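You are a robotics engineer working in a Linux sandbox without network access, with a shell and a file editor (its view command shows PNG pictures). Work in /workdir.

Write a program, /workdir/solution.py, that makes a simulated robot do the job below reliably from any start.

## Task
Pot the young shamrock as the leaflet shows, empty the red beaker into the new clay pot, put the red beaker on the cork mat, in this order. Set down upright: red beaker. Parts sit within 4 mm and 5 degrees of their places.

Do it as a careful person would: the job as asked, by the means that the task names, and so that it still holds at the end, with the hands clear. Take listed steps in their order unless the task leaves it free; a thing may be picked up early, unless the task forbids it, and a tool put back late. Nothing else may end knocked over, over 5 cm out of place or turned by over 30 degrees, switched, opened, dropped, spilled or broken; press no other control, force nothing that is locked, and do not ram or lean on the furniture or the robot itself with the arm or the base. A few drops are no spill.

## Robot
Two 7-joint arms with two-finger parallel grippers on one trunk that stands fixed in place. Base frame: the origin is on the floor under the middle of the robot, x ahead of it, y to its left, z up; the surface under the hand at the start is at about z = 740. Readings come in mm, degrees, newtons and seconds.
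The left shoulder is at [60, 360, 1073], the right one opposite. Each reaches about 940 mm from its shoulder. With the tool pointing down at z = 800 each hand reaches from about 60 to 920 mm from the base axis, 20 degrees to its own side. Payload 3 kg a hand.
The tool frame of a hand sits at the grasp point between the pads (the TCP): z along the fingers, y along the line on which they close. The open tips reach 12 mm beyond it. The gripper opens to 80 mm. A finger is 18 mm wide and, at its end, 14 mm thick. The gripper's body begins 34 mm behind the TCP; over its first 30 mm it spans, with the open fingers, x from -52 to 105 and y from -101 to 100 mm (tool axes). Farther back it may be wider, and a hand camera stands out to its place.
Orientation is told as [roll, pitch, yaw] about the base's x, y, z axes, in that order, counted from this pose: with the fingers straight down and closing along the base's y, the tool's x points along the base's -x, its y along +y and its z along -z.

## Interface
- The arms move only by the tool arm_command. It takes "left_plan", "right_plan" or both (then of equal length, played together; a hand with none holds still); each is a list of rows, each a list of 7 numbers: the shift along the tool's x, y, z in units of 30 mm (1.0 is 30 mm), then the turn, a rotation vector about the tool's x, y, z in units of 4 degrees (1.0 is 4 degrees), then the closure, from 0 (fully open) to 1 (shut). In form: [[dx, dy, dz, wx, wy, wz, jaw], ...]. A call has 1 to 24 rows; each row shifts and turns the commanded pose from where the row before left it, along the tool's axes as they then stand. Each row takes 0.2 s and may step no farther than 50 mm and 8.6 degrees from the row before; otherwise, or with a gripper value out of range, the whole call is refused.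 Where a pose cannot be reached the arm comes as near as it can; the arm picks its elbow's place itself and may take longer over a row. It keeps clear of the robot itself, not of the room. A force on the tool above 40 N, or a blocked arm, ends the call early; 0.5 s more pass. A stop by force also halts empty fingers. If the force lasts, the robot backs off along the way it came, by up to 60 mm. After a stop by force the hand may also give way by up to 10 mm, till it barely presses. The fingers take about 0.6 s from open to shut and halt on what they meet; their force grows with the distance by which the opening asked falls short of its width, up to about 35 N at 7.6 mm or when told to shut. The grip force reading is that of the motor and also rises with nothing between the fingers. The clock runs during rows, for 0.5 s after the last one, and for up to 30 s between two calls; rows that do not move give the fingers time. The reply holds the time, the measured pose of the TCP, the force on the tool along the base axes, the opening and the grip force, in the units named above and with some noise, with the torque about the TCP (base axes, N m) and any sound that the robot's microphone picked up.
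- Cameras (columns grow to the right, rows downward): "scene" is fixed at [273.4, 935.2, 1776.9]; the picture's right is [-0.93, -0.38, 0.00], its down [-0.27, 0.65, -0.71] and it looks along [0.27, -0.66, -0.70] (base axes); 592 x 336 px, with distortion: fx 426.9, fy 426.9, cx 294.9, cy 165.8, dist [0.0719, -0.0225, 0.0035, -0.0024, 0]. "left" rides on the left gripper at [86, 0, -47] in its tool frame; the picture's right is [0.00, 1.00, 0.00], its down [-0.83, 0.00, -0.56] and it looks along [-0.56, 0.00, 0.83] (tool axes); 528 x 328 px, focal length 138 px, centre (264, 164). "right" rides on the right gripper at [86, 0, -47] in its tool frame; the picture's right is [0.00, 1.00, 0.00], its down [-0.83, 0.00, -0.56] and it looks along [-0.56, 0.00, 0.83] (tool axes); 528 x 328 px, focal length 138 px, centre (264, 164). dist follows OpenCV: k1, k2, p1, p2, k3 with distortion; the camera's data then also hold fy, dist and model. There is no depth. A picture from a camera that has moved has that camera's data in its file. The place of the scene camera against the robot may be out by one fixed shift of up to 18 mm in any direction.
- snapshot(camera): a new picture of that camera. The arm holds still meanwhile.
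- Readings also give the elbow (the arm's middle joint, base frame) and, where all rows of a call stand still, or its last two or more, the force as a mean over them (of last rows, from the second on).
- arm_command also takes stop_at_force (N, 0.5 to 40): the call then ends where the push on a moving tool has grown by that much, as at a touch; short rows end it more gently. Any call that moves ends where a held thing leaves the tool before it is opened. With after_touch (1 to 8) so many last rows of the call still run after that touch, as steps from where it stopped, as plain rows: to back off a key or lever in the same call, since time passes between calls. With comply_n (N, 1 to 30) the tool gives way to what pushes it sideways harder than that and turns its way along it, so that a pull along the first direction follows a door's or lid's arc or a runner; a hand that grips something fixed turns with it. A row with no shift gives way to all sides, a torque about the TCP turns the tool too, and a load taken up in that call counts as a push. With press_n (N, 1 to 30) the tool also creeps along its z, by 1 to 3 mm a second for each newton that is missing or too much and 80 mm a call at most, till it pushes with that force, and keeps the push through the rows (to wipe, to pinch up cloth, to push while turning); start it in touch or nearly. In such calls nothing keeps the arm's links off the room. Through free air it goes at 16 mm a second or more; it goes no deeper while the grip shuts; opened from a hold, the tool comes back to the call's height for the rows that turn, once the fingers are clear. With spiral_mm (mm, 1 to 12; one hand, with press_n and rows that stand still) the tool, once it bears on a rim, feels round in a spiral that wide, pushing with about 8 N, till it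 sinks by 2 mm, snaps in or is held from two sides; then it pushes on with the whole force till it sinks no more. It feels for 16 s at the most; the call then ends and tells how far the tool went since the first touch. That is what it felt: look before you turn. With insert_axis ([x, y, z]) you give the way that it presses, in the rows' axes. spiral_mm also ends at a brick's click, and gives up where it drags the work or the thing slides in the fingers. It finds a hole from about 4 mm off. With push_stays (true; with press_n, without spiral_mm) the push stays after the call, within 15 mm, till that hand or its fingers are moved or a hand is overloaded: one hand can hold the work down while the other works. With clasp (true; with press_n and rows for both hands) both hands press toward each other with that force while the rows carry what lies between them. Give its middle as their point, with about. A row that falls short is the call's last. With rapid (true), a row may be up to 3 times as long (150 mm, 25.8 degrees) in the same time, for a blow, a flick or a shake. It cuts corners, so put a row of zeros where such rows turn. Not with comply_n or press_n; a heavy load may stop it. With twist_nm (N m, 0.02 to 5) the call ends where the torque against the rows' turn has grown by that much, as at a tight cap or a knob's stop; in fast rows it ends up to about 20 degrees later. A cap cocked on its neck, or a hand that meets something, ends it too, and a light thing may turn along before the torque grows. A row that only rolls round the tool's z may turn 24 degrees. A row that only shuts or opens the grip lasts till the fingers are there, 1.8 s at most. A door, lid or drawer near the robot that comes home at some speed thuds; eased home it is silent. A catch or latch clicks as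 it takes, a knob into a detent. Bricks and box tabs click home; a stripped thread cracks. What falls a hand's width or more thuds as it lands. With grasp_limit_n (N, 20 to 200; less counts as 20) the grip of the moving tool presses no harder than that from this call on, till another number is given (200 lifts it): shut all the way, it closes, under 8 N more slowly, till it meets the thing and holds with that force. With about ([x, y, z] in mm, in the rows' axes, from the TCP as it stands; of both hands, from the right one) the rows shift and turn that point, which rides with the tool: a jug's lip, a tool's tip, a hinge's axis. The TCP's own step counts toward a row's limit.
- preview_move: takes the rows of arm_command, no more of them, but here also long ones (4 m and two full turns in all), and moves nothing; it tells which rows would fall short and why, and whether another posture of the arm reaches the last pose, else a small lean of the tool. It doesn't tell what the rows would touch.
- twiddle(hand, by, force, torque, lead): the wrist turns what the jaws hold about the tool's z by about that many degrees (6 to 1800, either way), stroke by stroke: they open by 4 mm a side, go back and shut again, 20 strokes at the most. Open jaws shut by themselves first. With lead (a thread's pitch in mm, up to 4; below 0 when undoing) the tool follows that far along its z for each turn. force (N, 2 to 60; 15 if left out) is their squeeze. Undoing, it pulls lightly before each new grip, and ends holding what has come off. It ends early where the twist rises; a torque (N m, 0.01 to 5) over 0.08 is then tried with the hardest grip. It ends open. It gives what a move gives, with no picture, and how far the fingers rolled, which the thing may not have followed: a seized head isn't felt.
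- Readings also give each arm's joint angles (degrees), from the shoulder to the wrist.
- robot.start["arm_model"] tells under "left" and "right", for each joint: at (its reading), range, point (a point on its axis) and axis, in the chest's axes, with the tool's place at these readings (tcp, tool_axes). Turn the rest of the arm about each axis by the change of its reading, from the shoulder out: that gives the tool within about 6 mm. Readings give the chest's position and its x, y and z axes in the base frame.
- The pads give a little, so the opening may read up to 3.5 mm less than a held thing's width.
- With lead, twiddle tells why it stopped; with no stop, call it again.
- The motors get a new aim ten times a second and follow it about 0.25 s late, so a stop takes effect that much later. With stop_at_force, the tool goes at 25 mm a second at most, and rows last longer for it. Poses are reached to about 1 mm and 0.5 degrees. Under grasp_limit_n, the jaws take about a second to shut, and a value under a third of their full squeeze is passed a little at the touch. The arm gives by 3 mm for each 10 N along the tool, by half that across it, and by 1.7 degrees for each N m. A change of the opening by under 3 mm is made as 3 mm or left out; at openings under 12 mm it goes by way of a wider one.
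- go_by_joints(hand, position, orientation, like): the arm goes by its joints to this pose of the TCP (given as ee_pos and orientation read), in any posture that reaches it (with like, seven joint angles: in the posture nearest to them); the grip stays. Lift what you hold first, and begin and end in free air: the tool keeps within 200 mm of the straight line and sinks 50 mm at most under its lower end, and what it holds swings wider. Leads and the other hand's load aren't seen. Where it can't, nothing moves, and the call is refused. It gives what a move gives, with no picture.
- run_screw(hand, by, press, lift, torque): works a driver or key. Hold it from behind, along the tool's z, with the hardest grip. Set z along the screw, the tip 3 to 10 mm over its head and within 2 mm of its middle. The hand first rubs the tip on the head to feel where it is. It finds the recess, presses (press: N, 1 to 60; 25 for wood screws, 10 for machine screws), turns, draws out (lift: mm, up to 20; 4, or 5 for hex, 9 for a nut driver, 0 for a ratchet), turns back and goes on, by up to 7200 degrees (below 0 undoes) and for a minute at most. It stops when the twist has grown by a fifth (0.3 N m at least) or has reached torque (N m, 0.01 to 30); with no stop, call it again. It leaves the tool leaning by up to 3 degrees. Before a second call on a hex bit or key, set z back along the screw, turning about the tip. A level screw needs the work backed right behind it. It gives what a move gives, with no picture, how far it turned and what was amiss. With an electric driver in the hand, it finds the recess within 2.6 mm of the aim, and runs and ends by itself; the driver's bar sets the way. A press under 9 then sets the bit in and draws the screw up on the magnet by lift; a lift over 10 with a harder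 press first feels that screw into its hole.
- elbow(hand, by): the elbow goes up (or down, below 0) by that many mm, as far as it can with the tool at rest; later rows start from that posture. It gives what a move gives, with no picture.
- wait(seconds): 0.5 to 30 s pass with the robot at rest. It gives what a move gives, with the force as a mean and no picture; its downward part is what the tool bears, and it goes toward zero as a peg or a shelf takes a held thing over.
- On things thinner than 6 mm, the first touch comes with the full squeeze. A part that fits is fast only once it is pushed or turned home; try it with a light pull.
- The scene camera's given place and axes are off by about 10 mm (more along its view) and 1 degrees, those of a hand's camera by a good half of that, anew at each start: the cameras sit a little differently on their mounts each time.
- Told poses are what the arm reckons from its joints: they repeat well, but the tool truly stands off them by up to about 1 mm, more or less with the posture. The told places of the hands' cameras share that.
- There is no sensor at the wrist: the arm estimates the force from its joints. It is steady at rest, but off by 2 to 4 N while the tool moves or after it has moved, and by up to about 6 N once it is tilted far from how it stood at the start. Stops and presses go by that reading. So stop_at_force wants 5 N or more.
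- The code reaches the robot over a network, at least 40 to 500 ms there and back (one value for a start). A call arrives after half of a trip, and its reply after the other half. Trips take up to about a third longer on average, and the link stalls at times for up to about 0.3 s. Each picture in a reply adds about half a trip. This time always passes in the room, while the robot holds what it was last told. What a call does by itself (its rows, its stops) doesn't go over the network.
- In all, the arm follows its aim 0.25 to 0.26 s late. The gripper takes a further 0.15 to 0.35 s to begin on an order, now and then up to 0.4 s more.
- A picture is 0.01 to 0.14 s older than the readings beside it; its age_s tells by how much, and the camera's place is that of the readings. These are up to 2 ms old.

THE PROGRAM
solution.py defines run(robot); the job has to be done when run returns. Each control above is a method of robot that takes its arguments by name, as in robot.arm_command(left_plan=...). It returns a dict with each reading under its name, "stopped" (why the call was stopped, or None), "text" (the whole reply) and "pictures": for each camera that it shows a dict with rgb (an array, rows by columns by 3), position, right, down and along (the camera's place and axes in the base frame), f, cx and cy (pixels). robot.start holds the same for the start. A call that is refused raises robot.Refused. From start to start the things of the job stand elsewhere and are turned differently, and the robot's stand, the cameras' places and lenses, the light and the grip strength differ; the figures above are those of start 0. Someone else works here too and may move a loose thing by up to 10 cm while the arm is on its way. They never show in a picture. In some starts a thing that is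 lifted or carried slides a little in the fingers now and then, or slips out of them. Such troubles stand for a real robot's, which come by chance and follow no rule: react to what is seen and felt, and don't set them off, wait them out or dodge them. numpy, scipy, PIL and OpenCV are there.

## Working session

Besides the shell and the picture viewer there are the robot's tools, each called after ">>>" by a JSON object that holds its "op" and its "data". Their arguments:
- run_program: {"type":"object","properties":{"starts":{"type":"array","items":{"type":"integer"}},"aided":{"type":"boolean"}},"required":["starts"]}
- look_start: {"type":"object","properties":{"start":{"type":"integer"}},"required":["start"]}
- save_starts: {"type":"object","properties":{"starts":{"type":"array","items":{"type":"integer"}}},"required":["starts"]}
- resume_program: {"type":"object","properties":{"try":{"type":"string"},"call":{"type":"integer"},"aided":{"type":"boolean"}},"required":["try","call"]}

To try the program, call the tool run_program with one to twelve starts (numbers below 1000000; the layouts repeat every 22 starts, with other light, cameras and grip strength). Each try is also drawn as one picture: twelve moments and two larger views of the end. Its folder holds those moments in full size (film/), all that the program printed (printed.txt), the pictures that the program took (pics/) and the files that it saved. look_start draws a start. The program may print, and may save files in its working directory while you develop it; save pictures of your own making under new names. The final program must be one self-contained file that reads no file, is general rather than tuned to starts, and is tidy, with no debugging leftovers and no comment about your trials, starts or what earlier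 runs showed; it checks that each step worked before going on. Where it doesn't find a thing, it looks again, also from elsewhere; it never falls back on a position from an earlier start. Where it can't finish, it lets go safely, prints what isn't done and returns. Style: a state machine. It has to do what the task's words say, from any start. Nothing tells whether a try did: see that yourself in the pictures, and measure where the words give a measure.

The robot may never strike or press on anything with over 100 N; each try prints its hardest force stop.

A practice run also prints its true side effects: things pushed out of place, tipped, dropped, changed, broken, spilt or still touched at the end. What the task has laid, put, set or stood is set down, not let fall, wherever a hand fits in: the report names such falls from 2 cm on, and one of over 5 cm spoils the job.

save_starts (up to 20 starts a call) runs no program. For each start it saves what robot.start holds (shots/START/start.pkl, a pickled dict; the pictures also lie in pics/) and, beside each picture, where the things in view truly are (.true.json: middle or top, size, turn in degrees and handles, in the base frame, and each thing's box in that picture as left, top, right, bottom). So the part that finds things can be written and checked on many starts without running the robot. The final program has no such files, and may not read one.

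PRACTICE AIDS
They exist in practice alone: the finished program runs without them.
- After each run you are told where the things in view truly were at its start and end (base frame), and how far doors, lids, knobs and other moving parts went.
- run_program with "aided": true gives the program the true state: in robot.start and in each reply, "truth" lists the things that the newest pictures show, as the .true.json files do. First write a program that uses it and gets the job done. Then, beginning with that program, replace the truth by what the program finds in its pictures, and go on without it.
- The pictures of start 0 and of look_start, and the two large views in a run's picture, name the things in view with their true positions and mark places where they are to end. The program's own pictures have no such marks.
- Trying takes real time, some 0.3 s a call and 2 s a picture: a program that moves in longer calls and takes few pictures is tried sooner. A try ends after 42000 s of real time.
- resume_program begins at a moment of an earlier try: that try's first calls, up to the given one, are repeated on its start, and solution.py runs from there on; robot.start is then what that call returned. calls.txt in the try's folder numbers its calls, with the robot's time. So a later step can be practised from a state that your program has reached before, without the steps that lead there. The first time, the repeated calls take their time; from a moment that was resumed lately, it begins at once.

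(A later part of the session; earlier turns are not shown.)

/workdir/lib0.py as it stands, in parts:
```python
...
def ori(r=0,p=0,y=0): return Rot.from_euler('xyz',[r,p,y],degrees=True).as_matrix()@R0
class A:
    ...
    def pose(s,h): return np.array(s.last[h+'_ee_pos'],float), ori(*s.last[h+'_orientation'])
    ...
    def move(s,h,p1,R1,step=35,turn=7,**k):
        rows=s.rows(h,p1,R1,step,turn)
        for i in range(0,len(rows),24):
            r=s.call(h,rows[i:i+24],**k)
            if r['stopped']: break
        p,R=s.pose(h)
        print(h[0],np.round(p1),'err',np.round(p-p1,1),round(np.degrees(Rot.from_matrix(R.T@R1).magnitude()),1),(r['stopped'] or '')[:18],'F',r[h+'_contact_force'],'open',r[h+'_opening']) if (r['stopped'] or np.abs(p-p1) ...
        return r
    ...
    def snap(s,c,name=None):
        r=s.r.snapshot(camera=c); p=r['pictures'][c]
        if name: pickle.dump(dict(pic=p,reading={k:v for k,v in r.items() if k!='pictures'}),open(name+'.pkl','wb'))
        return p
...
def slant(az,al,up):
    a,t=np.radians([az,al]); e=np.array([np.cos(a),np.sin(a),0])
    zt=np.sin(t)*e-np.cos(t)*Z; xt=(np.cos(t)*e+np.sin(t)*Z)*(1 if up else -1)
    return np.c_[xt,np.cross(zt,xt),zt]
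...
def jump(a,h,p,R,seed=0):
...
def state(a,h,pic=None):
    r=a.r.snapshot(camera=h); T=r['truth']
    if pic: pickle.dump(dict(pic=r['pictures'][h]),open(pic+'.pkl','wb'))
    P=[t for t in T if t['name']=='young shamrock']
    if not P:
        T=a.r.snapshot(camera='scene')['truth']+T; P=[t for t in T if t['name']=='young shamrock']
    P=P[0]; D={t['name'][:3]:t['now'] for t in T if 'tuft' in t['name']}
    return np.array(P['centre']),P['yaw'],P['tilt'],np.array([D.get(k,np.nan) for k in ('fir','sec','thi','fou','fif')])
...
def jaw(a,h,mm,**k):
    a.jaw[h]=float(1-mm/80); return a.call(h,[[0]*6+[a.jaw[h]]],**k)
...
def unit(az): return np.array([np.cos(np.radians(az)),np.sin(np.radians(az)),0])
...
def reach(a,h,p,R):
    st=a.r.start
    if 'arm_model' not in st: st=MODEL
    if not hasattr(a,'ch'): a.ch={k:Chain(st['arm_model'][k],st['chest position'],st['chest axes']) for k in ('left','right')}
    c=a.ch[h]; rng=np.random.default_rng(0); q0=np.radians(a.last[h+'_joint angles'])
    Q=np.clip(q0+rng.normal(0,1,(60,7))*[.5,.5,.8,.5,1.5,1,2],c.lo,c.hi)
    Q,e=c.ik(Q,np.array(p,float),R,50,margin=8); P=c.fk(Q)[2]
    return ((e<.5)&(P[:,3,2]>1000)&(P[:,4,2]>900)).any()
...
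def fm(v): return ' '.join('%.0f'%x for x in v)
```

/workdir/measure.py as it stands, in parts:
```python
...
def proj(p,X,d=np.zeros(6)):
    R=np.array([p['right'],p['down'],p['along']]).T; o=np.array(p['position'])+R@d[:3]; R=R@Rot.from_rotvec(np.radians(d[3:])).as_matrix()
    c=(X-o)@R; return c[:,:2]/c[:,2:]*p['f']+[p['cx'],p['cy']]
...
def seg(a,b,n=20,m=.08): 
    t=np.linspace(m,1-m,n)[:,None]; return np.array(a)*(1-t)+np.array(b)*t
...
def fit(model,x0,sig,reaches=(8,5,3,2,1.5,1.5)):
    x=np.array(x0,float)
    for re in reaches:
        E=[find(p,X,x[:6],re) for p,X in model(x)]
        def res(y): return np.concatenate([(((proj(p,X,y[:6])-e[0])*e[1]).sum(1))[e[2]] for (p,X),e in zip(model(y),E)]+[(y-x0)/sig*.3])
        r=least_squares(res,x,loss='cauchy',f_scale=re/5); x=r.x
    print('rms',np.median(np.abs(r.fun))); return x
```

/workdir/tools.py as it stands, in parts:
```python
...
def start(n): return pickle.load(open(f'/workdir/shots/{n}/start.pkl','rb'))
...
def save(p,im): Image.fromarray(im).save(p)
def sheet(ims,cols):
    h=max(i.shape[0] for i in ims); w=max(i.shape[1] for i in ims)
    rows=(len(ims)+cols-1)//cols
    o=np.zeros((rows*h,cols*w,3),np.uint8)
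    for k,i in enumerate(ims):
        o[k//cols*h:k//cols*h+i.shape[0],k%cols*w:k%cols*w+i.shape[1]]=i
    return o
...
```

>>> {"op": "run_program", "data": {"starts": [4], "aided": true}}

```text
start 4: the program ran to its end; ended at 167 s after 154 calls; force stops 0; side effects: none; picture: runs/020_start4/film.png
truly, at the start (base frame, mm): wooden pot stand middle [677.0, 42.0, 750.0], turned -63.0 degrees; yellow name label middle [623.0, -138.0, 769.0], turned -99.0 degrees; glazed saucer middle [651.0, 270.0, 753.0], turned -168.0 degrees; new clay pot middle [854.0, 396.0, 783.0], turned 87.0 degrees; drainage disc middle [583.0, 439.0, 746.0], turned -116.0 degrees; coir disc middle [717.0, 411.0, 747.0], turned 50.0 degrees; young shamrock middle [745.0, -314.0, 763.0], turned 125.0 degrees; red beaker middle [787.0, -162.0, 810.0], turned 85.0 degrees; cork mat top [589.0, -290.0, 745.0], turned -87.0 degrees; first young leaf tuft middle [722.0, -296.0, 830.0], turned to 0.0 degrees (shut -45.0, open 60.0); second young leaf tuft middle [723.0, -330.0, 834.0], turned to 0.0 degrees (shut -45.0, open 60.0); fifth young leaf tuft middle [754.0, -288.0, 834.0], turned to 0.0 degrees (shut -45.0, open 60.0); third young leaf tuft middle [754.0, -338.0, 838.0], turned to 0.0 degrees (shut -45.0, open 60.0); fourth young leaf tuft middle [772.0, -314.0, 836.0], turned to 0.0 degrees (shut -45.0, open 60.0); little label block middle [623.0, -138.0, 750.0], turned -99.0 degrees; cork mat middle [589.0, -290.0, 743.0], turned -87.0 degrees
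truly, at the end (base frame, mm): wooden pot stand middle [677.0, 42.0, 750.0], turned -63.0 degrees; yellow name label middle [623.0, -138.0, 769.0], turned -99.0 degrees; glazed saucer middle [651.0, 270.0, 753.0], turned -168.0 degrees; new clay pot middle [854.0, 396.0, 783.0], turned 87.0 degrees; drainage disc middle [583.0, 439.0, 746.0], turned -116.0 degrees; coir disc middle [717.0, 411.0, 747.0], turned 50.0 degrees; young shamrock middle [770.0, -349.0, 767.0], turned 125.0 degrees; red beaker middle [787.0, -162.0, 810.0], turned 85.0 degrees; cork mat top [589.0, -290.0, 745.0], turned -87.0 degrees; fifth young leaf tuft middle [714.0, -386.0, 804.0], turned to -3.5 degrees (shut -45.0, open 60.0); first young leaf tuft middle [701.0, -368.0, 782.0], turned to -0.8 degrees (shut -45.0, open 60.0); fourth young leaf tuft middle [729.0, -409.0, 794.0], turned to -2.3 degrees (shut -45.0, open 60.0); second young leaf tuft middle [709.0, -394.0, 770.0], turned to -19.0 degrees (shut -45.0, open 60.0); third young leaf tuft middle [723.0, -413.0, 766.0], turned to -0.5 degrees (shut -45.0, open 60.0); cork mat middle [589.0, -290.0, 743.0], turned -87.0 degrees; little label block middle [623.0, -138.0, 750.0], turned -99.0 degrees
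truly, parts that move: first young leaf tuft turns from -45 (shut) to 60 (open) degrees: 0 at the start, -21.6 to 11.1 on the way, -0.8 at the end; second young leaf tuft turns from -45 (shut) to 60 (open) degrees: 0 at the start, -23.6 to 17.3 on the way, -19 at the end; fifth young leaf tuft turns from -45 (shut) to 60 (open) degrees: 0 at the start, -23.9 to 6.4 on the way, -3.5 at the end; third young leaf tuft turns from -45 (shut) to 60 (open) degrees: 0 at the start, -19.2 to 0.7 on the way, -0.5 at the end; fourth young leaf tuft turns from -45 (shut) to 60 (open) degrees: 0 at the start, -26.6 to 17.5 on the way, -2.3 at the end
 2 tf 8 0 -2 -18 0 | o 63.7 10.2 F [-0.6, 0.0, 6.4]
r [ 741. -323.  837.] err [0.2 0.5 3.3] 0.2  F [-2.7, -0.9, 11.9] open 63.7
   o54 d -2 -1 1 yaw 2 tilt 2 tf 8 -1 -3 -18 0 | o 62.6 30.4 F [-2.8, -1.3, 7.6]
r [ 741. -323.  837.] err [0.2 0.3 3.5] 0.1  F [-4.4, -2.0, 12.4] open 62.6
r [ 741. -323.  930.] err [ 0.1 -1.5 -7.9] 0.4  F [-1.4, 0.4, -1.7] open 79.7
phi 60 z 838.1
   down d -1 8 -0 yaw 0 tilt 0 tf 1 -12 -1 14 0 | o 79.7 0.6 F [-0.8, -1.6, 0.5]
r [ 744. -321.  844.] err [-1.  -1.2 -2.4] 0.3 stopped in row 2 ( F [0.8, -0.4, 3.1] open 69.9
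   o70 d 2 9 -0 yaw 2 tilt 0 tf -1 -20 -0 9 0 | o 69.9 1.0 F [0.8, -0.4, 3.1]
   o62 d 2 8 1 yaw 1 tilt 2 tf -3 -23 -0 2 0 | o 61.8 5.0 F [0.9, -2.1, 10.7]
r [ 744. -321.  839.] err [2.4 0.3 8.1] 0.9  F [1.0, -3.3, 21.7] open 55.1
   o54 d 2 7 1 yaw 1 tilt 4 tf -3 -24 -0 -4 0 | o 56.4 12.8 F [6.1, -2.0, 24.5]
r [ 744. -321.  839.] err [ 2.1 -0.1  7.4] 0.4  F [4.7, -2.2, 37.4] open 57.2
r [ 744. -321.  930.] err [ -4.    0.2 -15.7] 1.1  F [-0.9, 0.3, 0.3] open 79.9
phi 75 z 842.7
   down d -1 4 -0 yaw 0 tilt 0 tf 1 -3 -0 8 0 | o 79.9 0.0 F [-1.8, -1.5, 1.2]
   o70 d -1 3 -0 yaw 0 tilt 0 tf 0 -5 -0 1 0 | o 69.9 0.0 F [-2.0, -0.8, 0.6]
   o62 d -1 3 -0 yaw 0 tilt 0 tf 0 -12 -0 1 0 | o 62.1 0.5 F [0.7, -1.8, 1.2]
   o54 d -2 4 -0 yaw -2 tilt 0 tf 1 -17 -0 -2 0 | o 52.9 1.5 F [-1.3, -0.8, 7.0]
r [ 728. -319.  844.] err [ 0.3 -0.1  3.8] 0.3  F [-1.4, -1.0, 11.3] open 53.2
r [ 728. -319.  930.] err [ 0.   0.3 -6.6] 0.4  F [-1.3, 0.3, 0.4] open 79.4
phi 90 z 839.5
   down d -1 1 -0 yaw 0 tilt 0 tf 1 6 -0 2 -0 | o 79.7 0.1 F [-2.0, 0.7, 3.4]
   o70 d -4 -1 -0 yaw -3 tilt 0 tf 0 0 -0 -4 -7 | o 69.7 0.2 F [-0.4, -0.5, 0.7]
   o62 d -9 4 -0 yaw -9 tilt 0 tf 0 -1 -0 -0 -16 | o 59.7 0.4 F [1.3, -1.1, -0.8]
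   o54 d -9 4 -0 yaw -6 tilt 0 tf 0 -4 -0 1 -22 | o 52.9 0.3 F [0.5, 0.7, -1.2]
phi 105 z 833.8
   down d -2 8 -0 yaw 1 tilt 0 tf 0 17 -0 0 -10 | o 79.9 0.5 F [-1.1, -2.1, 1.5]
   o70 d -1 8 -0 yaw 1 tilt 0 tf 0 12 -0 0 -19 | o 69.9 0.3 F [-0.2, -0.4, 0.7]
   o62 d -2 11 1 yaw 1 tilt 2 tf 0 6 -0 1 -23 | o 61.3 3.8 F [1.7, -0.4, 9.0]
r [ 731. -325.  835.] err [0.7 0.  4.8] 0.5  F [2.7, 0.2, 14.2] open 62.1
r [ 731. -325.  840.] err [ 0.6 -0.4  3.2] 0.3  F [-0.2, -2.7, 9.9] open 54.8
   o54 d -7 11 2 yaw 0 tilt 6 tf 0 -1 -0 1 -24 | o 54.8 3.6 F [-0.2, -2.7, 9.9]
r [ 731. -325.  835.] err [ 1.7 -1.2  7.6] 0.4  F [-0.7, -4.3, 19.9] open 55.4
r [ 731. -325.  930.] err [ -2.8   0.3 -11.7] 0.5  F [-1.4, -1.8, 0.7] open 79.9
tipped
```

```bash
cd /workdir; grep -v '^r \[' runs/020_start4/printed.txt | head -30; cat runs/020_start4/calls.txt | head -20
```

```text
phi 0 z 847.2
   down d -1 7 -0 yaw 2 tilt 0 tf -3 0 1 0 0 | o 79.9 0.0 F [0.3, -1.2, 2.9]
   o70 d -1 4 -0 yaw 1 tilt 0 tf -6 0 -3 0 -0 | o 68.3 0.1 F [0.8, -2.2, -1.0]
   o62 d 0 9 -0 yaw 2 tilt 0 tf -17 0 -2 -0 2 | o 61.8 0.2 F [0.2, 1.2, 1.4]
   o54 d -1 9 1 yaw -1 tilt 1 tf -21 0 -8 -0 6 | o 52.9 3.2 F [1.6, -1.8, 7.4]
phi 15 z 842.9
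   down d 2 -3 -0 yaw -1 tilt 0 tf 4 0 -2 -0 1 | o 79.9 0.0 F [0.6, -1.3, 1.4]
   o70 d 4 -3 -0 yaw -3 tilt 0 tf 1 0 -8 -1 0 | o 69.9 0.0 F [-0.1, -0.5, -1.5]
   o62 d 6 -3 -0 yaw -6 tilt 1 tf -3 0 -13 -13 0 | o 60.8 0.2 F [1.1, -2.2, 3.1]
   o54 d 9 -5 -0 yaw -8 tilt 1 tf -8 0 -19 -21 0 | o 52.9 1.8 F [0.5, 0.6, 5.8]
phi 30 z 841.7
   down d 0 -5 -0 yaw 1 tilt 0 tf 11 0 -0 -1 0 | o 79.9 0.1 F [0.4, -0.4, 2.1]
   o70 d 1 -5 -0 yaw -1 tilt 0 tf 5 0 -5 -11 0 | o 69.9 0.4 F [1.4, 0.4, 0.5]
   o62 d 3 -7 -0 yaw -7 tilt 1 tf 3 0 -14 -24 0 | o 60.8 0.9 F [1.2, -0.1, 4.1]
   o54 d 4 -7 1 yaw -10 tilt 1 tf -3 0 -16 -26 0 | o 53.5 2.5 F [1.4, -0.5, 5.8]
phi 45 z 835.8
   down d -1 3 -0 yaw -1 tilt 0 tf 11 0 -0 3 0 | o 79.9 0.1 F [-0.5, -0.2, 2.9]
   o70 d -3 -1 -0 yaw 2 tilt 0 tf 9 1 -1 -11 0 | o 69.9 0.7 F [0.2, -2.8, 0.6]
   o62 d -2 -1 1 yaw 2 tilt 2 tf 8 0 -2 -18 0 | o 63.7 10.2 F [-0.6, 0.0, 6.4]
   o54 d -2 -1 1 yaw 2 tilt 2 tf 8 -1 -3 -18 0 | o 62.6 30.4 F [-2.8, -1.3, 7.6]
phi 60 z 838.1
   down d -1 8 -0 yaw 0 tilt 0 tf 1 -12 -1 14 0 | o 79.7 0.6 F [-0.8, -1.6, 0.5]
   o70 d 2 9 -0 yaw 2 tilt 0 tf -1 -20 -0 9 0 | o 69.9 1.0 F [0.8, -0.4, 3.1]
   o62 d 2 8 1 yaw 1 tilt 2 tf -3 -23 -0 2 0 | o 61.8 5.0 F [0.9, -2.1, 10.7]
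   o54 d 2 7 1 yaw 1 tilt 4 tf -3 -24 -0 -4 0 | o 56.4 12.8 F [6.1, -2.0, 24.5]
phi 75 z 842.7
   down d -1 4 -0 yaw 0 tilt 0 tf 1 -3 -0 8 0 | o 79.9 0.0 F [-1.8, -1.5, 1.2]
   o70 d -1 3 -0 yaw 0 tilt 0 tf 0 -5 -0 1 0 | o 69.9 0.0 F [-2.0, -0.8, 0.6]
   o62 d -1 3 -0 yaw 0 tilt 0 tf 0 -12 -0 1 0 | o 62.1 0.5 F [0.7, -1.8, 1.2]
   o54 d -2 4 -0 yaw -2 tilt 0 tf 1 -17 -0 -2 0 | o 52.9 1.5 F [-1.3, -0.8, 7.0]
1 1.8 s arm_command
2 1.8 s snapshot
3 3.7 s arm_command
4 5.0 s arm_command
5 6.9 s arm_command
6 7.0 s snapshot
7 8.2 s arm_command
8 9.4 s arm_command
9 9.5 s snapshot
10 10.7 s arm_command
11 12.6 s arm_command
12 13.6 s arm_command
13 13.6 s snapshot
14 14.7 s arm_command
15 16.3 s arm_command
16 17.3 s arm_command
17 17.4 s snapshot
18 18.6 s arm_command
19 20.4 s arm_command
20 22.2 s arm_command
```

```bash
cd /workdir
cat >> lib0.py <<'EOF'
TUFT=[17,91,165,235,306]
def rep(a,h,tag,c,yaw,R):
    c1,y1,t1,tf=state(a,h); d=c1-c; y=R[:,1]; e=np.cross(y,Z); e*=np.sign(e@R[:,2]+1e-6)
    print('  ',tag,'d',fm([d@e,d@y,d[2]]),'yaw',fm([(y1-yaw+180)%360-180]),'tilt',t1,'tf',fm(tf),'| o',a.last[h+'_opening'],a.last[h+'_grasp_force'])
    return d,t1,tf
EOF
cat lib0.py > solution.py; cat >> solution.py <<'EOF'
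def run(robot):
    a=A(robot); h='right'
    c=np.array([t for t in robot.start['truth'] if t['name']=='young shamrock'][0]['centre'])
    a.move(h,[c[0],c[1],960],ori())
    for be in (35,60):
      for k in (0,1,2):
        c,yaw,tilt,tf=state(a,h)
        if tilt>8: print('tipped'); return
        C=np.array([c[0],c[1],818.])
        for up in (1,0):
            R=slant(yaw+TUFT[k]+180,be,up)
            if reach(a,h,C-42*R[:,2],R) and reach(a,h,C-90*R[:,2]+60*Z,R): break
        else: print('unreachable',k,be); continue
        P=lambda D:C-D*R[:,2]
        jump(a,h,P(90)+60*Z,R); a.move(h,P(70),R,step=20)
        for D in range(54,25,-3):
            a.move(h,P(D),R,step=5); c1,y1,t1,tf=state(a,h)
            if np.nanmax(np.abs(tf))>2.5 or np.abs(c1-c).max()>1.5: break
        print('beta',be,'tuft',k,'up',up,'D',D); rep(a,h,'in',c,yaw,R)
        for o in (65,50): jaw(a,h,o); rep(a,h,'o%d'%o,c,yaw,R)
        jaw(a,h,0,grasp_limit_n=20); d,t,_=rep(a,h,'shut',c,yaw,R)
        if a.last[h+'_opening']>3 and t<15:
            a.move(h,P(D)+12*Z,R,step=3); d,t,_=rep(a,h,'lift',c,yaw,R)
            if d[2]>7:
                for i in range(2):
                    a.move(h,P(D)+60*Z,R,step=30); a.move(h,P(D)+12*Z,R,step=30)
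                rep(a,h,'shaken',c,yaw,R); print('stale?',[t['centre'] for t in a.move(h,P(D)+6*Z,R)['truth'] if t['name']=='young shamrock'],c)
            a.move(h,P(D)+1*Z,R,step=2)
        for o in (50,65,80): jaw(a,h,o)
        rep(a,h,'open',c,yaw,R)
        a.move(h,P(90),R,step=10); a.move(h,P(90)+80*Z,R)
EOF
```

```text
(no output)
```

>>> {"op": "run_program", "data": {"starts": [4], "aided": true}}

```text
start 4: the program ran to its end; ended at 139 s after 169 calls; force stops 0; side effects: none; picture: runs/021_start4/film.png
truly, at the start (base frame, mm): wooden pot stand middle [677.0, 42.0, 750.0], turned -63.0 degrees; yellow name label middle [623.0, -138.0, 769.0], turned -99.0 degrees; glazed saucer middle [651.0, 270.0, 753.0], turned -168.0 degrees; new clay pot middle [854.0, 396.0, 783.0], turned 87.0 degrees; drainage disc middle [583.0, 439.0, 746.0], turned -116.0 degrees; coir disc middle [717.0, 411.0, 747.0], turned 50.0 degrees; young shamrock middle [745.0, -314.0, 763.0], turned 125.0 degrees; red beaker middle [787.0, -162.0, 810.0], turned 85.0 degrees; cork mat top [589.0, -290.0, 745.0], turned -87.0 degrees; first young leaf tuft middle [722.0, -296.0, 830.0], turned to 0.0 degrees (shut -45.0, open 60.0); second young leaf tuft middle [723.0, -330.0, 834.0], turned to 0.0 degrees (shut -45.0, open 60.0); fifth young leaf tuft middle [754.0, -288.0, 834.0], turned to 0.0 degrees (shut -45.0, open 60.0); third young leaf tuft middle [754.0, -338.0, 838.0], turned to 0.0 degrees (shut -45.0, open 60.0); fourth young leaf tuft middle [772.0, -314.0, 836.0], turned to 0.0 degrees (shut -45.0, open 60.0); little label block middle [623.0, -138.0, 750.0], turned -99.0 degrees; cork mat middle [589.0, -290.0, 743.0],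 turned -87.0 degrees
truly, at the end (base frame, mm): wooden pot stand middle [677.0, 42.0, 750.0], turned -63.0 degrees; yellow name label middle [623.0, -138.0, 769.0], turned -99.0 degrees; glazed saucer middle [651.0, 270.0, 753.0], turned -168.0 degrees; new clay pot middle [854.0, 396.0, 783.0], turned 87.0 degrees; drainage disc middle [583.0, 439.0, 746.0], turned -116.0 degrees; coir disc middle [717.0, 411.0, 747.0], turned 50.0 degrees; young shamrock middle [768.0, -263.0, 763.0], turned 170.0 degrees; red beaker middle [787.0, -162.0, 810.0], turned 85.0 degrees; cork mat top [589.0, -290.0, 745.0], turned -87.0 degrees; second young leaf tuft middle [764.0, -290.0, 834.0], turned to 0.7 degrees (shut -45.0, open 60.0); third young leaf tuft middle [792.0, -274.0, 838.0], turned to 0.7 degrees (shut -45.0, open 60.0); first young leaf tuft middle [739.0, -266.0, 829.0], turned to 0.7 degrees (shut -45.0, open 60.0); fourth young leaf tuft middle [788.0, -244.0, 836.0], turned to -0.0 degrees (shut -45.0, open 60.0); fifth young leaf tuft middle [757.0, -238.0, 834.0], turned to 0.3 degrees (shut -45.0, open 60.0); cork mat middle [589.0, -290.0, 743.0], turned -87.0 degrees; little label block middle [623.0, -138.0, 750.0], turned -99.0 degrees
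truly, parts that move: first young leaf tuft turns from -45 (shut) to 60 (open) degrees: 0 at the start, -24.6 to 9.4 on the way, 0.7 at the end; second young leaf tuft turns from -45 (shut) to 60 (open) degrees: 0 at the start, -18.8 to 19.5 on the way, 0.7 at the end; fifth young leaf tuft turns from -45 (shut) to 60 (open) degrees: 0 at the start, -36 to 0.8 on the way, 0.3 at the end; third young leaf tuft turns from -45 (shut) to 60 (open) degrees: 0 at the start, -19.6 to 0.7 on the way, 0.7 at the end; fourth young leaf tuft turns from -45 (shut) to 60 (open) degrees: 0 at the start, -0.2 to 0 on the way, -0 at the end
jump [  9.  19.   1. 117. -56.  31. -87.] 0.0
beta 35 tuft 0 up 1 D 27
   in d 0 0 0 yaw 0 tilt 0 tf 0 0 0 0 0 | o 79.9 0.1
   o65 d 0 4 0 yaw 2 tilt 0 tf 0 -4 0 -0 -5 | o 65.1 0.0
   o50 d 0 2 0 yaw 1 tilt 0 tf 0 -11 0 -0 -17 | o 50.2 0.2
   shut d 0 -3 0 yaw 1 tilt 1 tf 4 -13 0 -0 -33 | o 35.4 18.5
   lift d 3 2 8 yaw 0 tilt 6 tf 9 -11 0 -0 -36 | o 32.9 18.2
   shaken d 3 2 9 yaw 0 tilt 6 tf 9 -11 0 -0 -36 | o 32.7 18.3
stale? [[746.0, -317.0, 765.0]] [ 745. -314.  763.]
r [ 733. -304.  841.] err [-0.1 -0.   4.4] 0.2  F [-2.4, -2.6, 6.7] open 32.7
   open d 2 5 0 yaw -3 tilt 0 tf 1 -1 -0 -0 -1 | o 79.9 0.0
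r [ 704. -282.  892.] err [-0.4 -0.1 -4.3] 0.2  F [0.0, -1.7, -1.8] open 79.9
jump [  7.  17.  -5. 121.  62.  21.  94.] 0.0
beta 35 tuft 1 up 1 D 33
   in d 1 2 0 yaw 0 tilt 0 tf 1 -1 1 -0 -1 | o 79.9 0.5
   o65 d 2 -3 0 yaw -1 tilt 0 tf -18 -1 -2 -0 -0 | o 65.1 0.4
   o50 d 6 -1 0 yaw -4 tilt 0 tf -25 -0 -9 -0 -0 | o 48.6 0.2
   shut d 33 11 5 yaw 3 tilt 14 tf 0 16 -1 -0 0 | o 24.6 20.2
   lift d 31 11 17 yaw 3 tilt 13 tf 0 19 -1 -0 0 | o 24.6 20.0
   shaken d 32 11 17 yaw 3 tilt 13 tf 0 19 -1 -0 0 | o 24.6 19.3
stale? [[776.0, -311.0, 773.0]] [ 744. -319.  763.]
   open d 36 -29 0 yaw 36 tilt 0 tf 0 1 -0 0 0 | o 79.7 0.0
unreachable 2 35
jump [  -6.   19.   15.  123. -148.   26.  -28.] 0.0
beta 60 tuft 0 up 1 D 27
   in d 0 0 0 yaw 1 tilt 0 tf 0 3 -0 0 0 | o 79.7 0.1
   o65 d 1 -1 0 yaw 1 tilt 0 tf 0 3 -0 0 -9 | o 64.5 0.1
   o50 d 2 -4 1 yaw 2 tilt 2 tf -3 -4 -0 0 -24 | o 49.4 4.0
   shut d 1 -6 3 yaw 4 tilt 8 tf -10 -18 -0 0 -27 | o 38.1 18.1
r [ 735. -273.  844.] err [-1.1  1.4 -4.9] 0.3  F [-3.2, -2.0, 4.1] open 37.5
   lift d 0 -10 4 yaw 4 tilt 10 tf -11 -19 -0 0 -27 | o 37.5 20.0
r [ 735. -273.  832.] err [0.3 1.  6.1] 0.4  F [-3.5, -0.8, 16.1] open 37.5
   open d 2 -8 0 yaw 7 tilt 0 tf -0 -1 -0 0 -5 | o 79.7 0.0
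r [ 680. -268.  863.] err [-0.8 -1.2 -8.6] 0.4  F [2.1, -0.2, -1.5] open 79.7
jump [-15.  39.   4.  93.  64.  70.  52.] 0.0
beta 60 tuft 1 up 1 D 33
   in d 1 2 0 yaw -1 tilt 0 tf 0 -1 -0 0 1 | o 79.7 0.1
   o65 d 3 6 0 yaw -2 tilt 0 tf -3 -0 -9 -0 1 | o 64.8 0.2
   o50 d 6 8 0 yaw -2 tilt 0 tf -8 2 -19 0 0 | o 50.0 0.2
   shut d 9 6 0 yaw -10 tilt 1 tf -1 4 -20 0 0 | o 35.9 19.8
   lift d 4 3 8 yaw -12 tilt 11 tf -0 12 -1 0 0 | o 34.8 19.6
   shaken d 2 4 8 yaw -12 tilt 12 tf -0 11 -1 0 0 | o 34.8 19.6
stale? [[764.0, -268.0, 767.0]] [ 760. -270.  763.]
   open d 8 7 0 yaw 1 tilt 0 tf 1 1 1 -0 0 | o 79.9 0.1
unreachable 2 60
```

```bash
cd /workdir
cat > carve.py <<'EOF'
from measure import *
V=[pickle.load(open(f'runs/019_start4/v{k:02d}.pkl','rb'))['pic'] for k in range(44)]
for p in V: p['cx']-=.5; p['cy']-=.5
def model(x):
    c=x[6:8]; y=np.radians(x[8]); M=np.array([[np.cos(y),-np.sin(y)],[np.sin(y),np.cos(y)]])
    Q=[np.r_[c+M@(np.array(s)*x[10]),x[9]] for s in ((1,1),(1,-1),(-1,-1),(-1,1))]
    out=[]
    for p in V:
        for i in range(4):
            X=seg(Q[i],Q[(i+1)%4],10); m=(Q[i]+Q[(i+1)%4])/2; o=np.array(p['position'])
            if (m[:2]-c)@(o[:2]-m[:2])>0: continue
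            if (((X-o)@p['along'])<30).any(): continue
            u=proj(p,X)
            if (u>6).all() and (u[:,0]<520).all() and (u[:,1]<200).all(): out.append((p,X))
    return out
x0=np.r_[np.zeros(6),589,-290,-87,746,55]
M0=model(x0); print(len(M0))
x=fit(model,x0,np.r_[4,4,4,.6,.6,.6,1,1,1,.5,.5],(5,3,2,1.5,1.5)); print(x.round(2))
pickle.dump(x[:6],open('tmp/cal4.pkl','wb'))
EOF
sed -i 's/^    out=\[\]$/    out=[]; key=[]/' carve.py
python3 - <<'EOF'
import re
s=open('/workdir/carve.py').read()
s=s.replace("            if (m[:2]-c)@(o[:2]-m[:2])>0: continue\n            if (((X-o)@p['along'])<30).any(): continue\n            u=proj(p,X)\n            if (u>6).all() and (u[:,0]<520).all() and (u[:,1]<200).all(): out.append((p,X))\n",
"""            k=(id(p),i)
            if k not in OK:
                u=proj(p,X); OK[k]=(m[:2]-c)@(o[:2]-m[:2])<0 and (((X-o)@p['along'])>30).all() and (u>6).all() and (u[:,0]<520).all() and (u[:,1]<280).all()
            if OK[k]: out.append((p,X))
""").replace("def model","OK={}\ndef model")
open('/workdir/carve.py','w').write(s)
EOF
python3 carve.py
```

```text
77
rms 0.10308233732995416
[-3.1600e+00  1.1800e+00  7.9000e-01 -2.0000e-02 -1.7000e-01 -7.5000e-01
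  5.8979e+02 -2.8903e+02 -8.7190e+01  7.4563e+02  5.4630e+01]
```

```bash
cd /workdir; cat > carve2.py <<'EOF'
from measure import *
V=[pickle.load(open(f'runs/019_start4/v{k:02d}.pkl','rb'))['pic'] for k in range(44)]
for p in V: p['cx']-=.5; p['cy']-=.5
d=pickle.load(open('tmp/cal4.pkl','rb'))
g=np.arange(-58,58.1,1.); gz=np.arange(784,892,1.)
G=np.stack(np.meshgrid(g,g,gz,indexing='ij'),-1).reshape(-1,3)
y=np.radians(125); M=np.array([[np.cos(y),-np.sin(y),0],[np.sin(y),np.cos(y),0],[0,0,1]])
W=G@M.T+[745.6,-313.3,0]
miss=np.zeros(len(G)); alive=np.arange(len(G))
for p in V:
    im=p['rgb'].astype(float); r,gg,b=im.transpose(2,0,1)
    gr=(gg-np.maximum(r,b))/(gg+8)
    dark=(im.max(2)<62)
    m=np.clip(np.maximum((gr-.03)/.1,(75-im.max(2))/20),0,1)
    u=proj(p,W[alive],d); v=map_coordinates(m,[u[:,1],u[:,0]],order=1)
    miss[alive]+=np.clip(1-v/.6,0,1); alive=alive[miss[alive]<2.5]
P=G[alive]; print(len(P),P.min(0),P.max(0)); np.save('tmp/leaves.npy',P)
import matplotlib
EOF
python3 carve2.py 2>&1 | tail -3; python3 - <<'EOF'
import sys; sys.path.insert(0,'/workdir')
from tools import *
P=np.load('/workdir/tmp/leaves.npy'); ims=[]
for z in range(790,882,8):
    im=np.full((117,117,3),255,np.uint8); Q=P[(P[:,2]>=z)&(P[:,2]<z+8)]
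    cnt=np.zeros((117,117)); np.add.at(cnt,((58-Q[:,1]).astype(int),(Q[:,0]+58).astype(int)),1)
    im[...,0]=im[...,2]=np.where(cnt>0,200-cnt*25,255)
    im=cv2.resize(im,None,fx=4,fy=4,interpolation=0)
    for a in (17,91,165,235,306): cv2.line(im,(234,234),(int(234+230*np.cos(np.radians(a))),int(234-230*np.sin(np.radians(a)))),(255,0,0),1)
    for r in (20,40): cv2.circle(im,(234,234),r*4,(0,0,255),1)
    cv2.putText(im,str(z),(5,25),0,.8,(0,0,0),2); ims.append(im)
save('/workdir/tmp/a.png',sheet(ims,4))
EOF
```

```text
  File "/workdir/carve2.py", line 18, in <module>
    import matplotlib
ModuleNotFoundError: No module named 'matplotlib'
```

View /workdir/tmp/a.png

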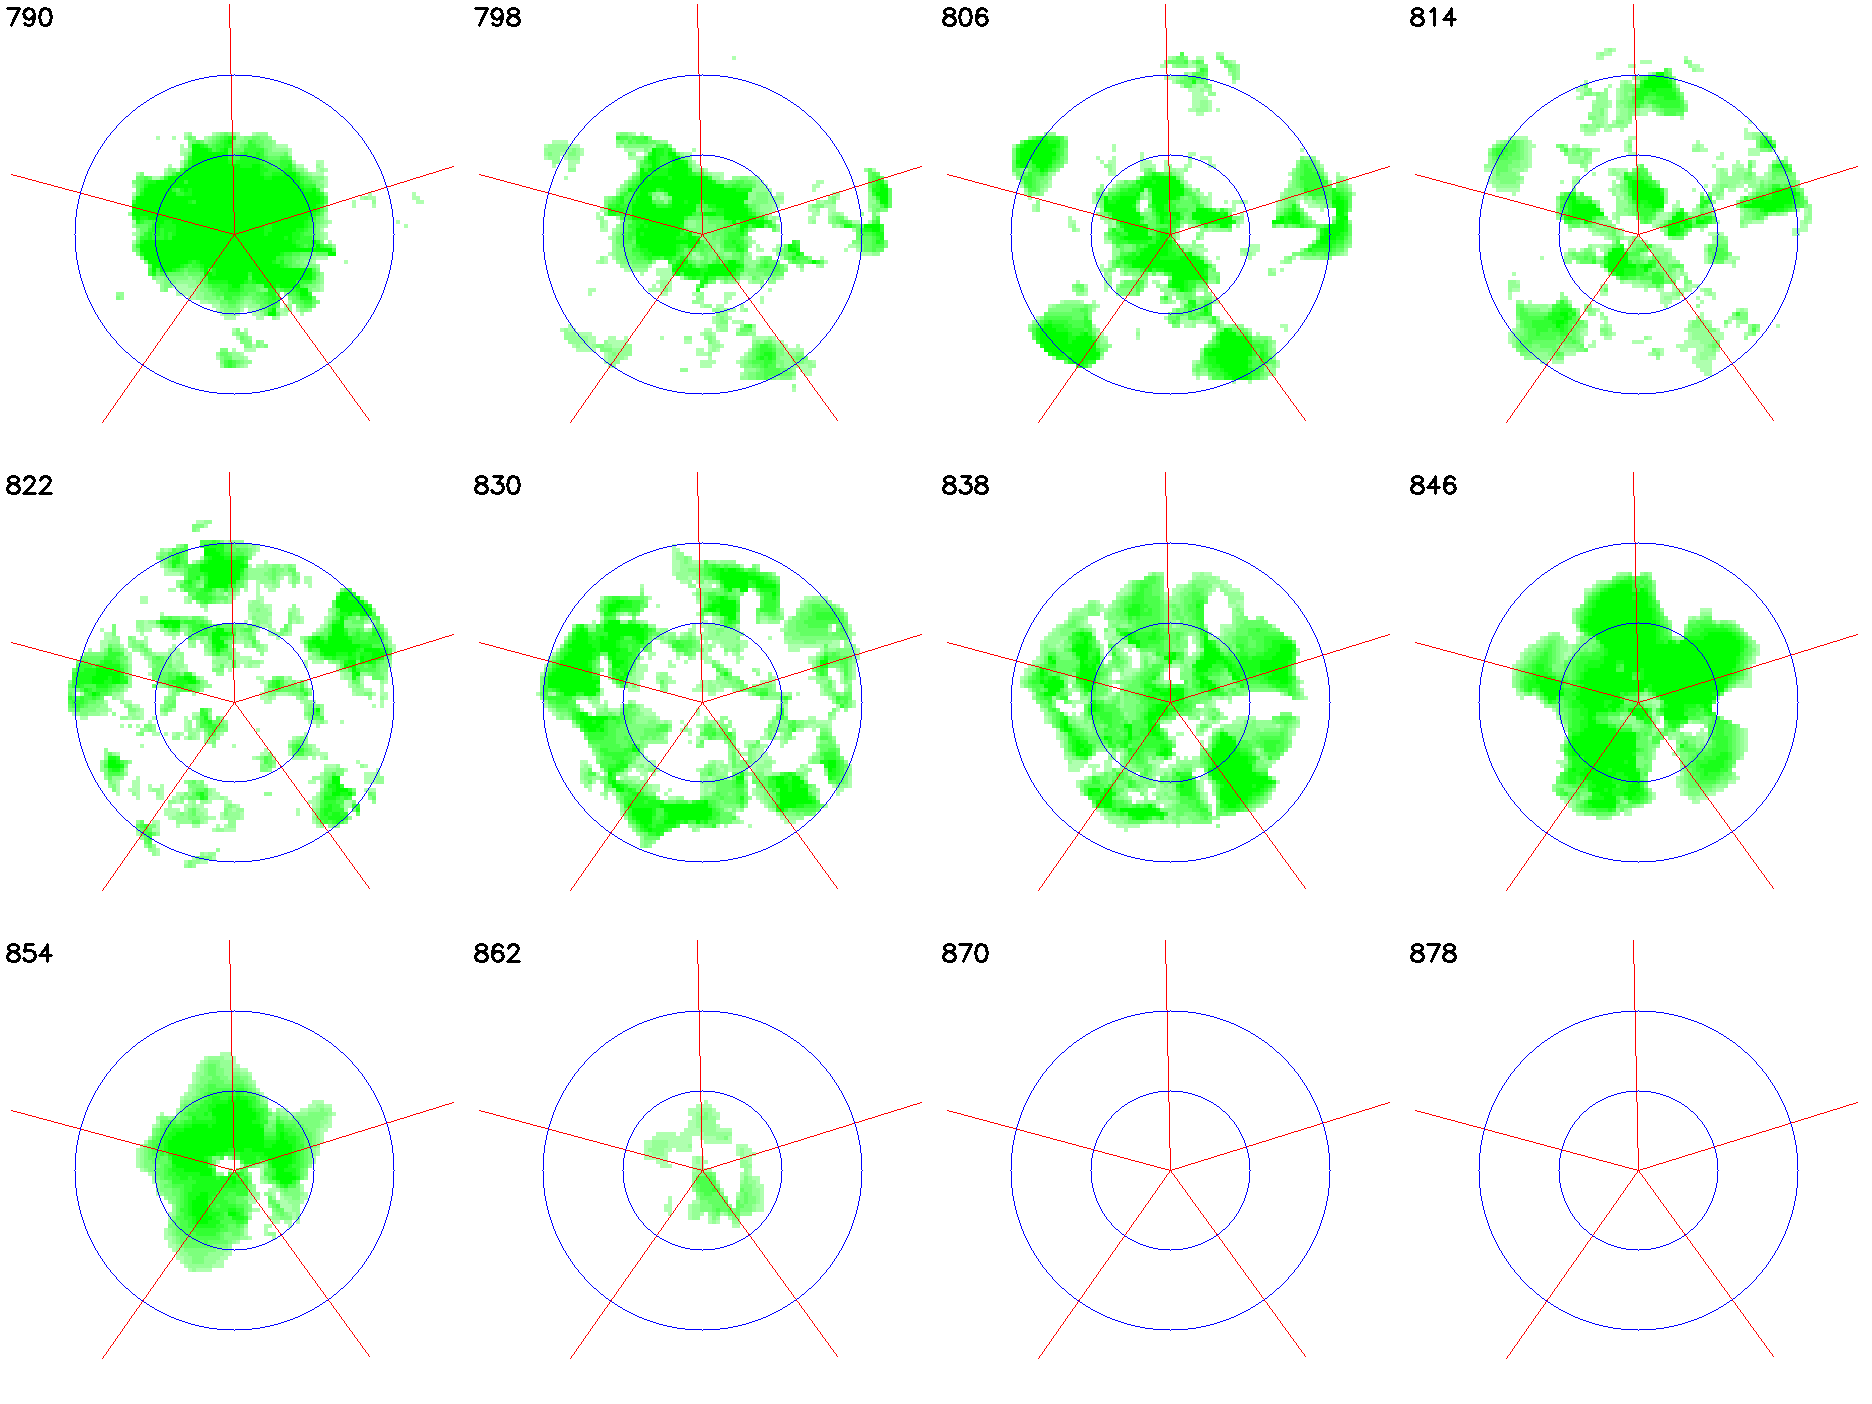

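```bash
cd /workdir; cat >> lib0.py <<'EOF'
def live(a):
    T=a.last['truth']; P=[t for t in T if t['name']=='young shamrock'][0]; D={t['name'][:3]:t['now'] for t in T if 'tuft' in t['name']}
    return np.array(P['centre']),P['yaw'],P['tilt'],np.array([D.get(k,np.nan) for k in ('fir','sec','thi','fou','fif')])
def dd(a,c,yaw,R):
    c1,y1,t1,tf=live(a); d=c1-c; y=R[:,1]; e=np.cross(y,Z); e*=np.sign(e@R[:,2]+1e-6)
    return np.array([d@e,d@y,d[2],(y1-yaw+180)%360-180,t1])
EOF
cat lib0.py > solution.py; cat >> solution.py <<'EOF'
import builtins
LOG=[]
def trial(a,h,k,be,D,home=None,lat=0,daz=0):
    c,yaw,tilt,tf=live(a)
    C=np.array([c[0],c[1],818.])
    for up in (1,0):
        R=slant(yaw+TUFT[k]+180+daz,be,up)
        if reach(a,h,C-D*R[:,2],R) and reach(a,h,C-75*R[:,2]+50*Z,R): break
    else: LOG.append('k%d b%d unreachable'%(k,be)); return
    side=np.cross(Z,unit(yaw+TUFT[k]))
    P=lambda D:C-D*R[:,2]+lat*side
    p0,R1=a.pose(h)
    if Rot.from_matrix(R1.T@R).magnitude()>.6 or p0[2]>950: jump(a,h,P(75)+50*Z,R)
    else: a.move(h,P(75)+50*Z,R)
    a.move(h,P(65),R,step=25); a.move(h,P(D),R,step=8)
    s='k%d b%d D%d in[%s]'%(k,be,D,fm(dd(a,c,yaw,R)))
    ok=True
    for o in (60,45,0):
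        jaw(a,h,o,grasp_limit_n=20); d=dd(a,c,yaw,R)
        if d[4]>7 or np.hypot(d[0],d[1])>12: ok=False; break
    s+=' shut%d[%s] o%.0f tf[%s]'%(o,fm(d),a.last[h+'_opening'],fm(live(a)[3]))
    if ok and a.last[h+'_opening']>5:
        a.move(h,P(D)+15*Z,R,step=4); d=dd(a,c,yaw,R); s+=' lift[%s] o%.0f'%(fm(d),a.last[h+'_opening'])
        if home is not None and d[2]>8:
            sh=np.r_[home-c[:2],0]; a.move(h,P(D)+40*Z,R); a.move(h,P(D)+40*Z+sh,R,step=20); C=C+sh; c=c+sh
        a.move(h,P(D)+.5*Z,R,step=3); s+=' down[%s]'%fm(dd(a,c,yaw,R))
    for o in (50,65,80): jaw(a,h,o)
    a.move(h,P(75),R,step=10); s+=' free[%s]'%fm(dd(a,c,yaw,R)); a.move(h,P(75)+50*Z,R)
    LOG.append(s)
def run(robot):
    a=A(robot); h='right'
    c=np.array([t for t in robot.start['truth'] if t['name']=='young shamrock'][0]['centre'])
    a.move(h,[c[0],c[1],960],ori()); a.snap(h); a.move(h,[c[0],c[1],961],ori())
    home=np.array([640.,-450])
    try:
      trial(a,h,0,35,30,home)
      for k in range(5):
        for be in (15,30,45):
          for D in (42,35):
            if live(a)[2]>8: LOG.append('tipped'); return
            trial(a,h,k,be,D,home)
    finally: print('\n'.join(LOG))
EOF
```

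```text
(no output)
```

>>> {"op": "run_program", "data": {"starts": [4], "aided": true}}

```text
start 4: the program ran to its end; ended at 579 s after 410 calls; force stops 0; side effects: none; picture: runs/022_start4/film.png
truly, at the start (base frame, mm): wooden pot stand middle [677.0, 42.0, 750.0], turned -63.0 degrees; yellow name label middle [623.0, -138.0, 769.0], turned -99.0 degrees; glazed saucer middle [651.0, 270.0, 753.0], turned -168.0 degrees; new clay pot middle [854.0, 396.0, 783.0], turned 87.0 degrees; drainage disc middle [583.0, 439.0, 746.0], turned -116.0 degrees; coir disc middle [717.0, 411.0, 747.0], turned 50.0 degrees; young shamrock middle [745.0, -314.0, 763.0], turned 125.0 degrees; red beaker middle [787.0, -162.0, 810.0], turned 85.0 degrees; cork mat top [589.0, -290.0, 745.0], turned -87.0 degrees; first young leaf tuft middle [722.0, -296.0, 830.0], turned to 0.0 degrees (shut -45.0, open 60.0); second young leaf tuft middle [723.0, -330.0, 834.0], turned to 0.0 degrees (shut -45.0, open 60.0); fifth young leaf tuft middle [754.0, -288.0, 834.0], turned to 0.0 degrees (shut -45.0, open 60.0); third young leaf tuft middle [754.0, -338.0, 838.0], turned to 0.0 degrees (shut -45.0, open 60.0); fourth young leaf tuft middle [772.0, -314.0, 836.0], turned to 0.0 degrees (shut -45.0, open 60.0); little label block middle [623.0, -138.0, 750.0], turned -99.0 degrees; cork mat middle [589.0, -290.0, 743.0], turned -87.0 degrees
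truly, at the end (base frame, mm): wooden pot stand middle [677.0, 42.0, 750.0], turned -63.0 degrees; yellow name label middle [623.0, -138.0, 769.0], turned -99.0 degrees; glazed saucer middle [651.0, 270.0, 753.0], turned -168.0 degrees; new clay pot middle [854.0, 396.0, 783.0], turned 87.0 degrees; drainage disc middle [583.0, 439.0, 746.0], turned -116.0 degrees; coir disc middle [717.0, 411.0, 747.0], turned 50.0 degrees; young shamrock middle [648.0, -491.0, 763.0], turned 95.0 degrees; red beaker middle [787.0, -162.0, 810.0], turned 85.0 degrees; cork mat top [589.0, -290.0, 745.0], turned -87.0 degrees; fifth young leaf tuft middle [668.0, -474.0, 835.0], turned to -0.6 degrees (shut -45.0, open 60.0); fourth young leaf tuft middle [670.0, -504.0, 836.0], turned to -0.5 degrees (shut -45.0, open 60.0); first young leaf tuft middle [637.0, -464.0, 830.0], turned to -0.7 degrees (shut -45.0, open 60.0); third young leaf tuft middle [642.0, -516.0, 838.0], turned to 0.4 degrees (shut -45.0, open 60.0); second young leaf tuft middle [620.0, -494.0, 834.0], turned to 0.1 degrees (shut -45.0, open 60.0); cork mat middle [589.0, -290.0, 743.0], turned -87.0 degrees; little label block middle [623.0, -138.0, 750.0], turned -99.0 degrees
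truly, parts that move: first young leaf tuft turns from -45 (shut) to 60 (open) degrees: 0 at the start, -33.6 to 29.7 on the way, -0.7 at the end; second young leaf tuft turns from -45 (shut) to 60 (open) degrees: 0 at the start, -22.6 to 11.9 on the way, 0.1 at the end; fifth young leaf tuft turns from -45 (shut) to 60 (open) degrees: 0 at the start, -40.2 to 21.8 on the way, -0.6 at the end; third young leaf tuft turns from -45 (shut) to 60 (open) degrees: 0 at the start, -26 to 21.8 on the way, 0.4 at the end; fourth young leaf tuft turns from -45 (shut) to 60 (open) degrees: 0 at the start, -37.3 to 14.7 on the way, -0.5 at the end
] o42 down[-2 -3 0 14 0] free[-2 -3 0 14 0]
k1 b30 D42 in[0 0 0 0 0] shut0[2 -2 0 -5 0] o24 tf[-18 1 -12 0 0] lift[-3 -3 13 -5 10] o24 down[1 -3 3 -6 8] free[2 -10 0 -27 0]
k1 b30 D35 in[1 -0 0 1 0] shut0[11 -7 1 10 3] o26 tf[-34 9 -9 0 0] free[11 -6 0 8 0]
k1 b45 D42 in[0 0 0 0 0] shut0[0 0 0 0 0] o0 tf[-1 1 -1 0 0] free[0 0 0 0 0]
k1 b45 D35 in[0 0 0 0 0] shut0[0 0 0 0 0] o0 tf[-1 1 -1 0 0] free[0 0 0 0 0]
k2 b15 D42 in[0 0 0 0 0] shut0[6 -1 3 -12 7] o27 tf[-0 -5 14 -18 -13] lift[6 -1 16 -15 13] o24 down[6 -0 4 -16 13] free[1 13 0 33 0]
k2 b15 D35 in[0 0 0 0 0] shut0[-1 -4 1 -1 1] o34 tf[1 -21 -0 -13 -1] lift[-1 -6 11 0 2] o34 down[-1 -5 1 0 1] free[-1 -5 0 0 0]
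k2 b30 D42 in[0 0 0 0 0] shut0[0 -2 0 -4 0] o34 tf[0 -14 -0 -14 -1] lift[-4 -3 13 -3 12] o34 down[-2 -4 2 -4 7] free[-1 -0 0 9 0]
k2 b30 D35 in[0 0 0 0 0] shut0[-2 1 1 4 3] o37 tf[0 -19 -2 -14 -0] lift[-2 -2 8 4 2] o36 down[-3 -1 1 5 2] free[-6 -5 0 1 0]
k2 b45 D42 in[0 0 0 0 0] shut0[10 2 2 2 5] o34 tf[0 -0 12 -1 -0] lift[10 3 17 2 7] o34 down[11 3 2 2 5] free[9 4 0 -3 0]
k2 b45 D35 in[0 0 0 0 0] shut0[28 -5 0 -5 0] o0 tf[-0 -0 -4 -0 -0] free[28 -5 0 -5 0]
k3 b15 D42 in[0 0 0 0 0] shut0[2 1 0 6 1] o30 tf[-0 -1 -16 2 -14] lift[6 2 2 8 6] o20 down[6 2 2 8 4] free[5 3 0 6 0]
k3 b15 D35 in[0 0 0 0 0] shut0[-2 -2 1 6 2] o39 tf[0 2 -16 0 -16] lift[2 -4 8 6 4] o38 down[0 -5 2 6 4] free[5 0 0 6 0]
k3 b30 D42 in[0 0 0 0 0] shut0[2 -2 0 -6 0] o26 tf[0 0 -26 -0 -14] lift[-2 -2 13 -7 12] o26 down[6 -3 2 -7 6] free[8 -7 0 -14 0]
k3 b30 D35 in[0 0 0 0 0] shut0[2 -1 1 4 1] o34 tf[0 0 -26 1 -19] lift[5 8 9 1 8] o32 down[4 9 3 1 8] free[3 10 0 -8 0]
k3 b45 D42 in[0 0 0 0 0] shut0[16 5 2 -3 5] o26 tf[-0 0 -0 15 -1] free[14 6 0 -11 0]
k3 b45 D35 in[0 0 0 0 0] shut0[3 0 0 5 0] o42 tf[0 0 -18 3 -16] lift[1 2 14 4 5] o42 down[2 1 1 4 2] free[2 1 0 5 0]
k4 b15 D42 in[0 0 0 0 0] shut0[2 -2 1 6 1] o27 tf[-14 0 -0 -19 0] lift[3 -7 13 7 5] o26 down[1 -7 2 7 5] free[1 -9 0 7 0]
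k4 b15 D35 in[0 0 0 0 0] shut0[6 0 1 -24 3] o35 tf[-17 0 -20 -12 -1] lift[6 2 7 -24 3] o35 down[6 2 1 -24 3] free[6 1 0 -22 0]
k4 b30 D42 in[0 0 0 0 0] shut0[4 2 1 -13 3] o26 tf[-19 0 -0 -12 4] lift[3 1 16 -13 3] o26 down[3 1 1 -13 3] free[2 -0 0 -12 0]
k4 b30 D35 in[0 0 0 0 0] shut0[-3 3 1 9 4] o34 tf[-22 -0 7 -18 1] lift[-12 -20 0 42 1] o9 down[-20 -36 0 57 0] free[-39 -30 0 61 0]
k4 b45 D42 in[0 0 0 0 0] shut0[26 24 0 -30 0] o0 tf[-0 0 0 -0 0] free[26 24 0 -30 0]
k4 b45 D35 in[0 0 0 0 0] shut0[0 4 3 7 9] o37 tf[-19 -0 1 -31 -10] free[3 1 0 -2 0]
```

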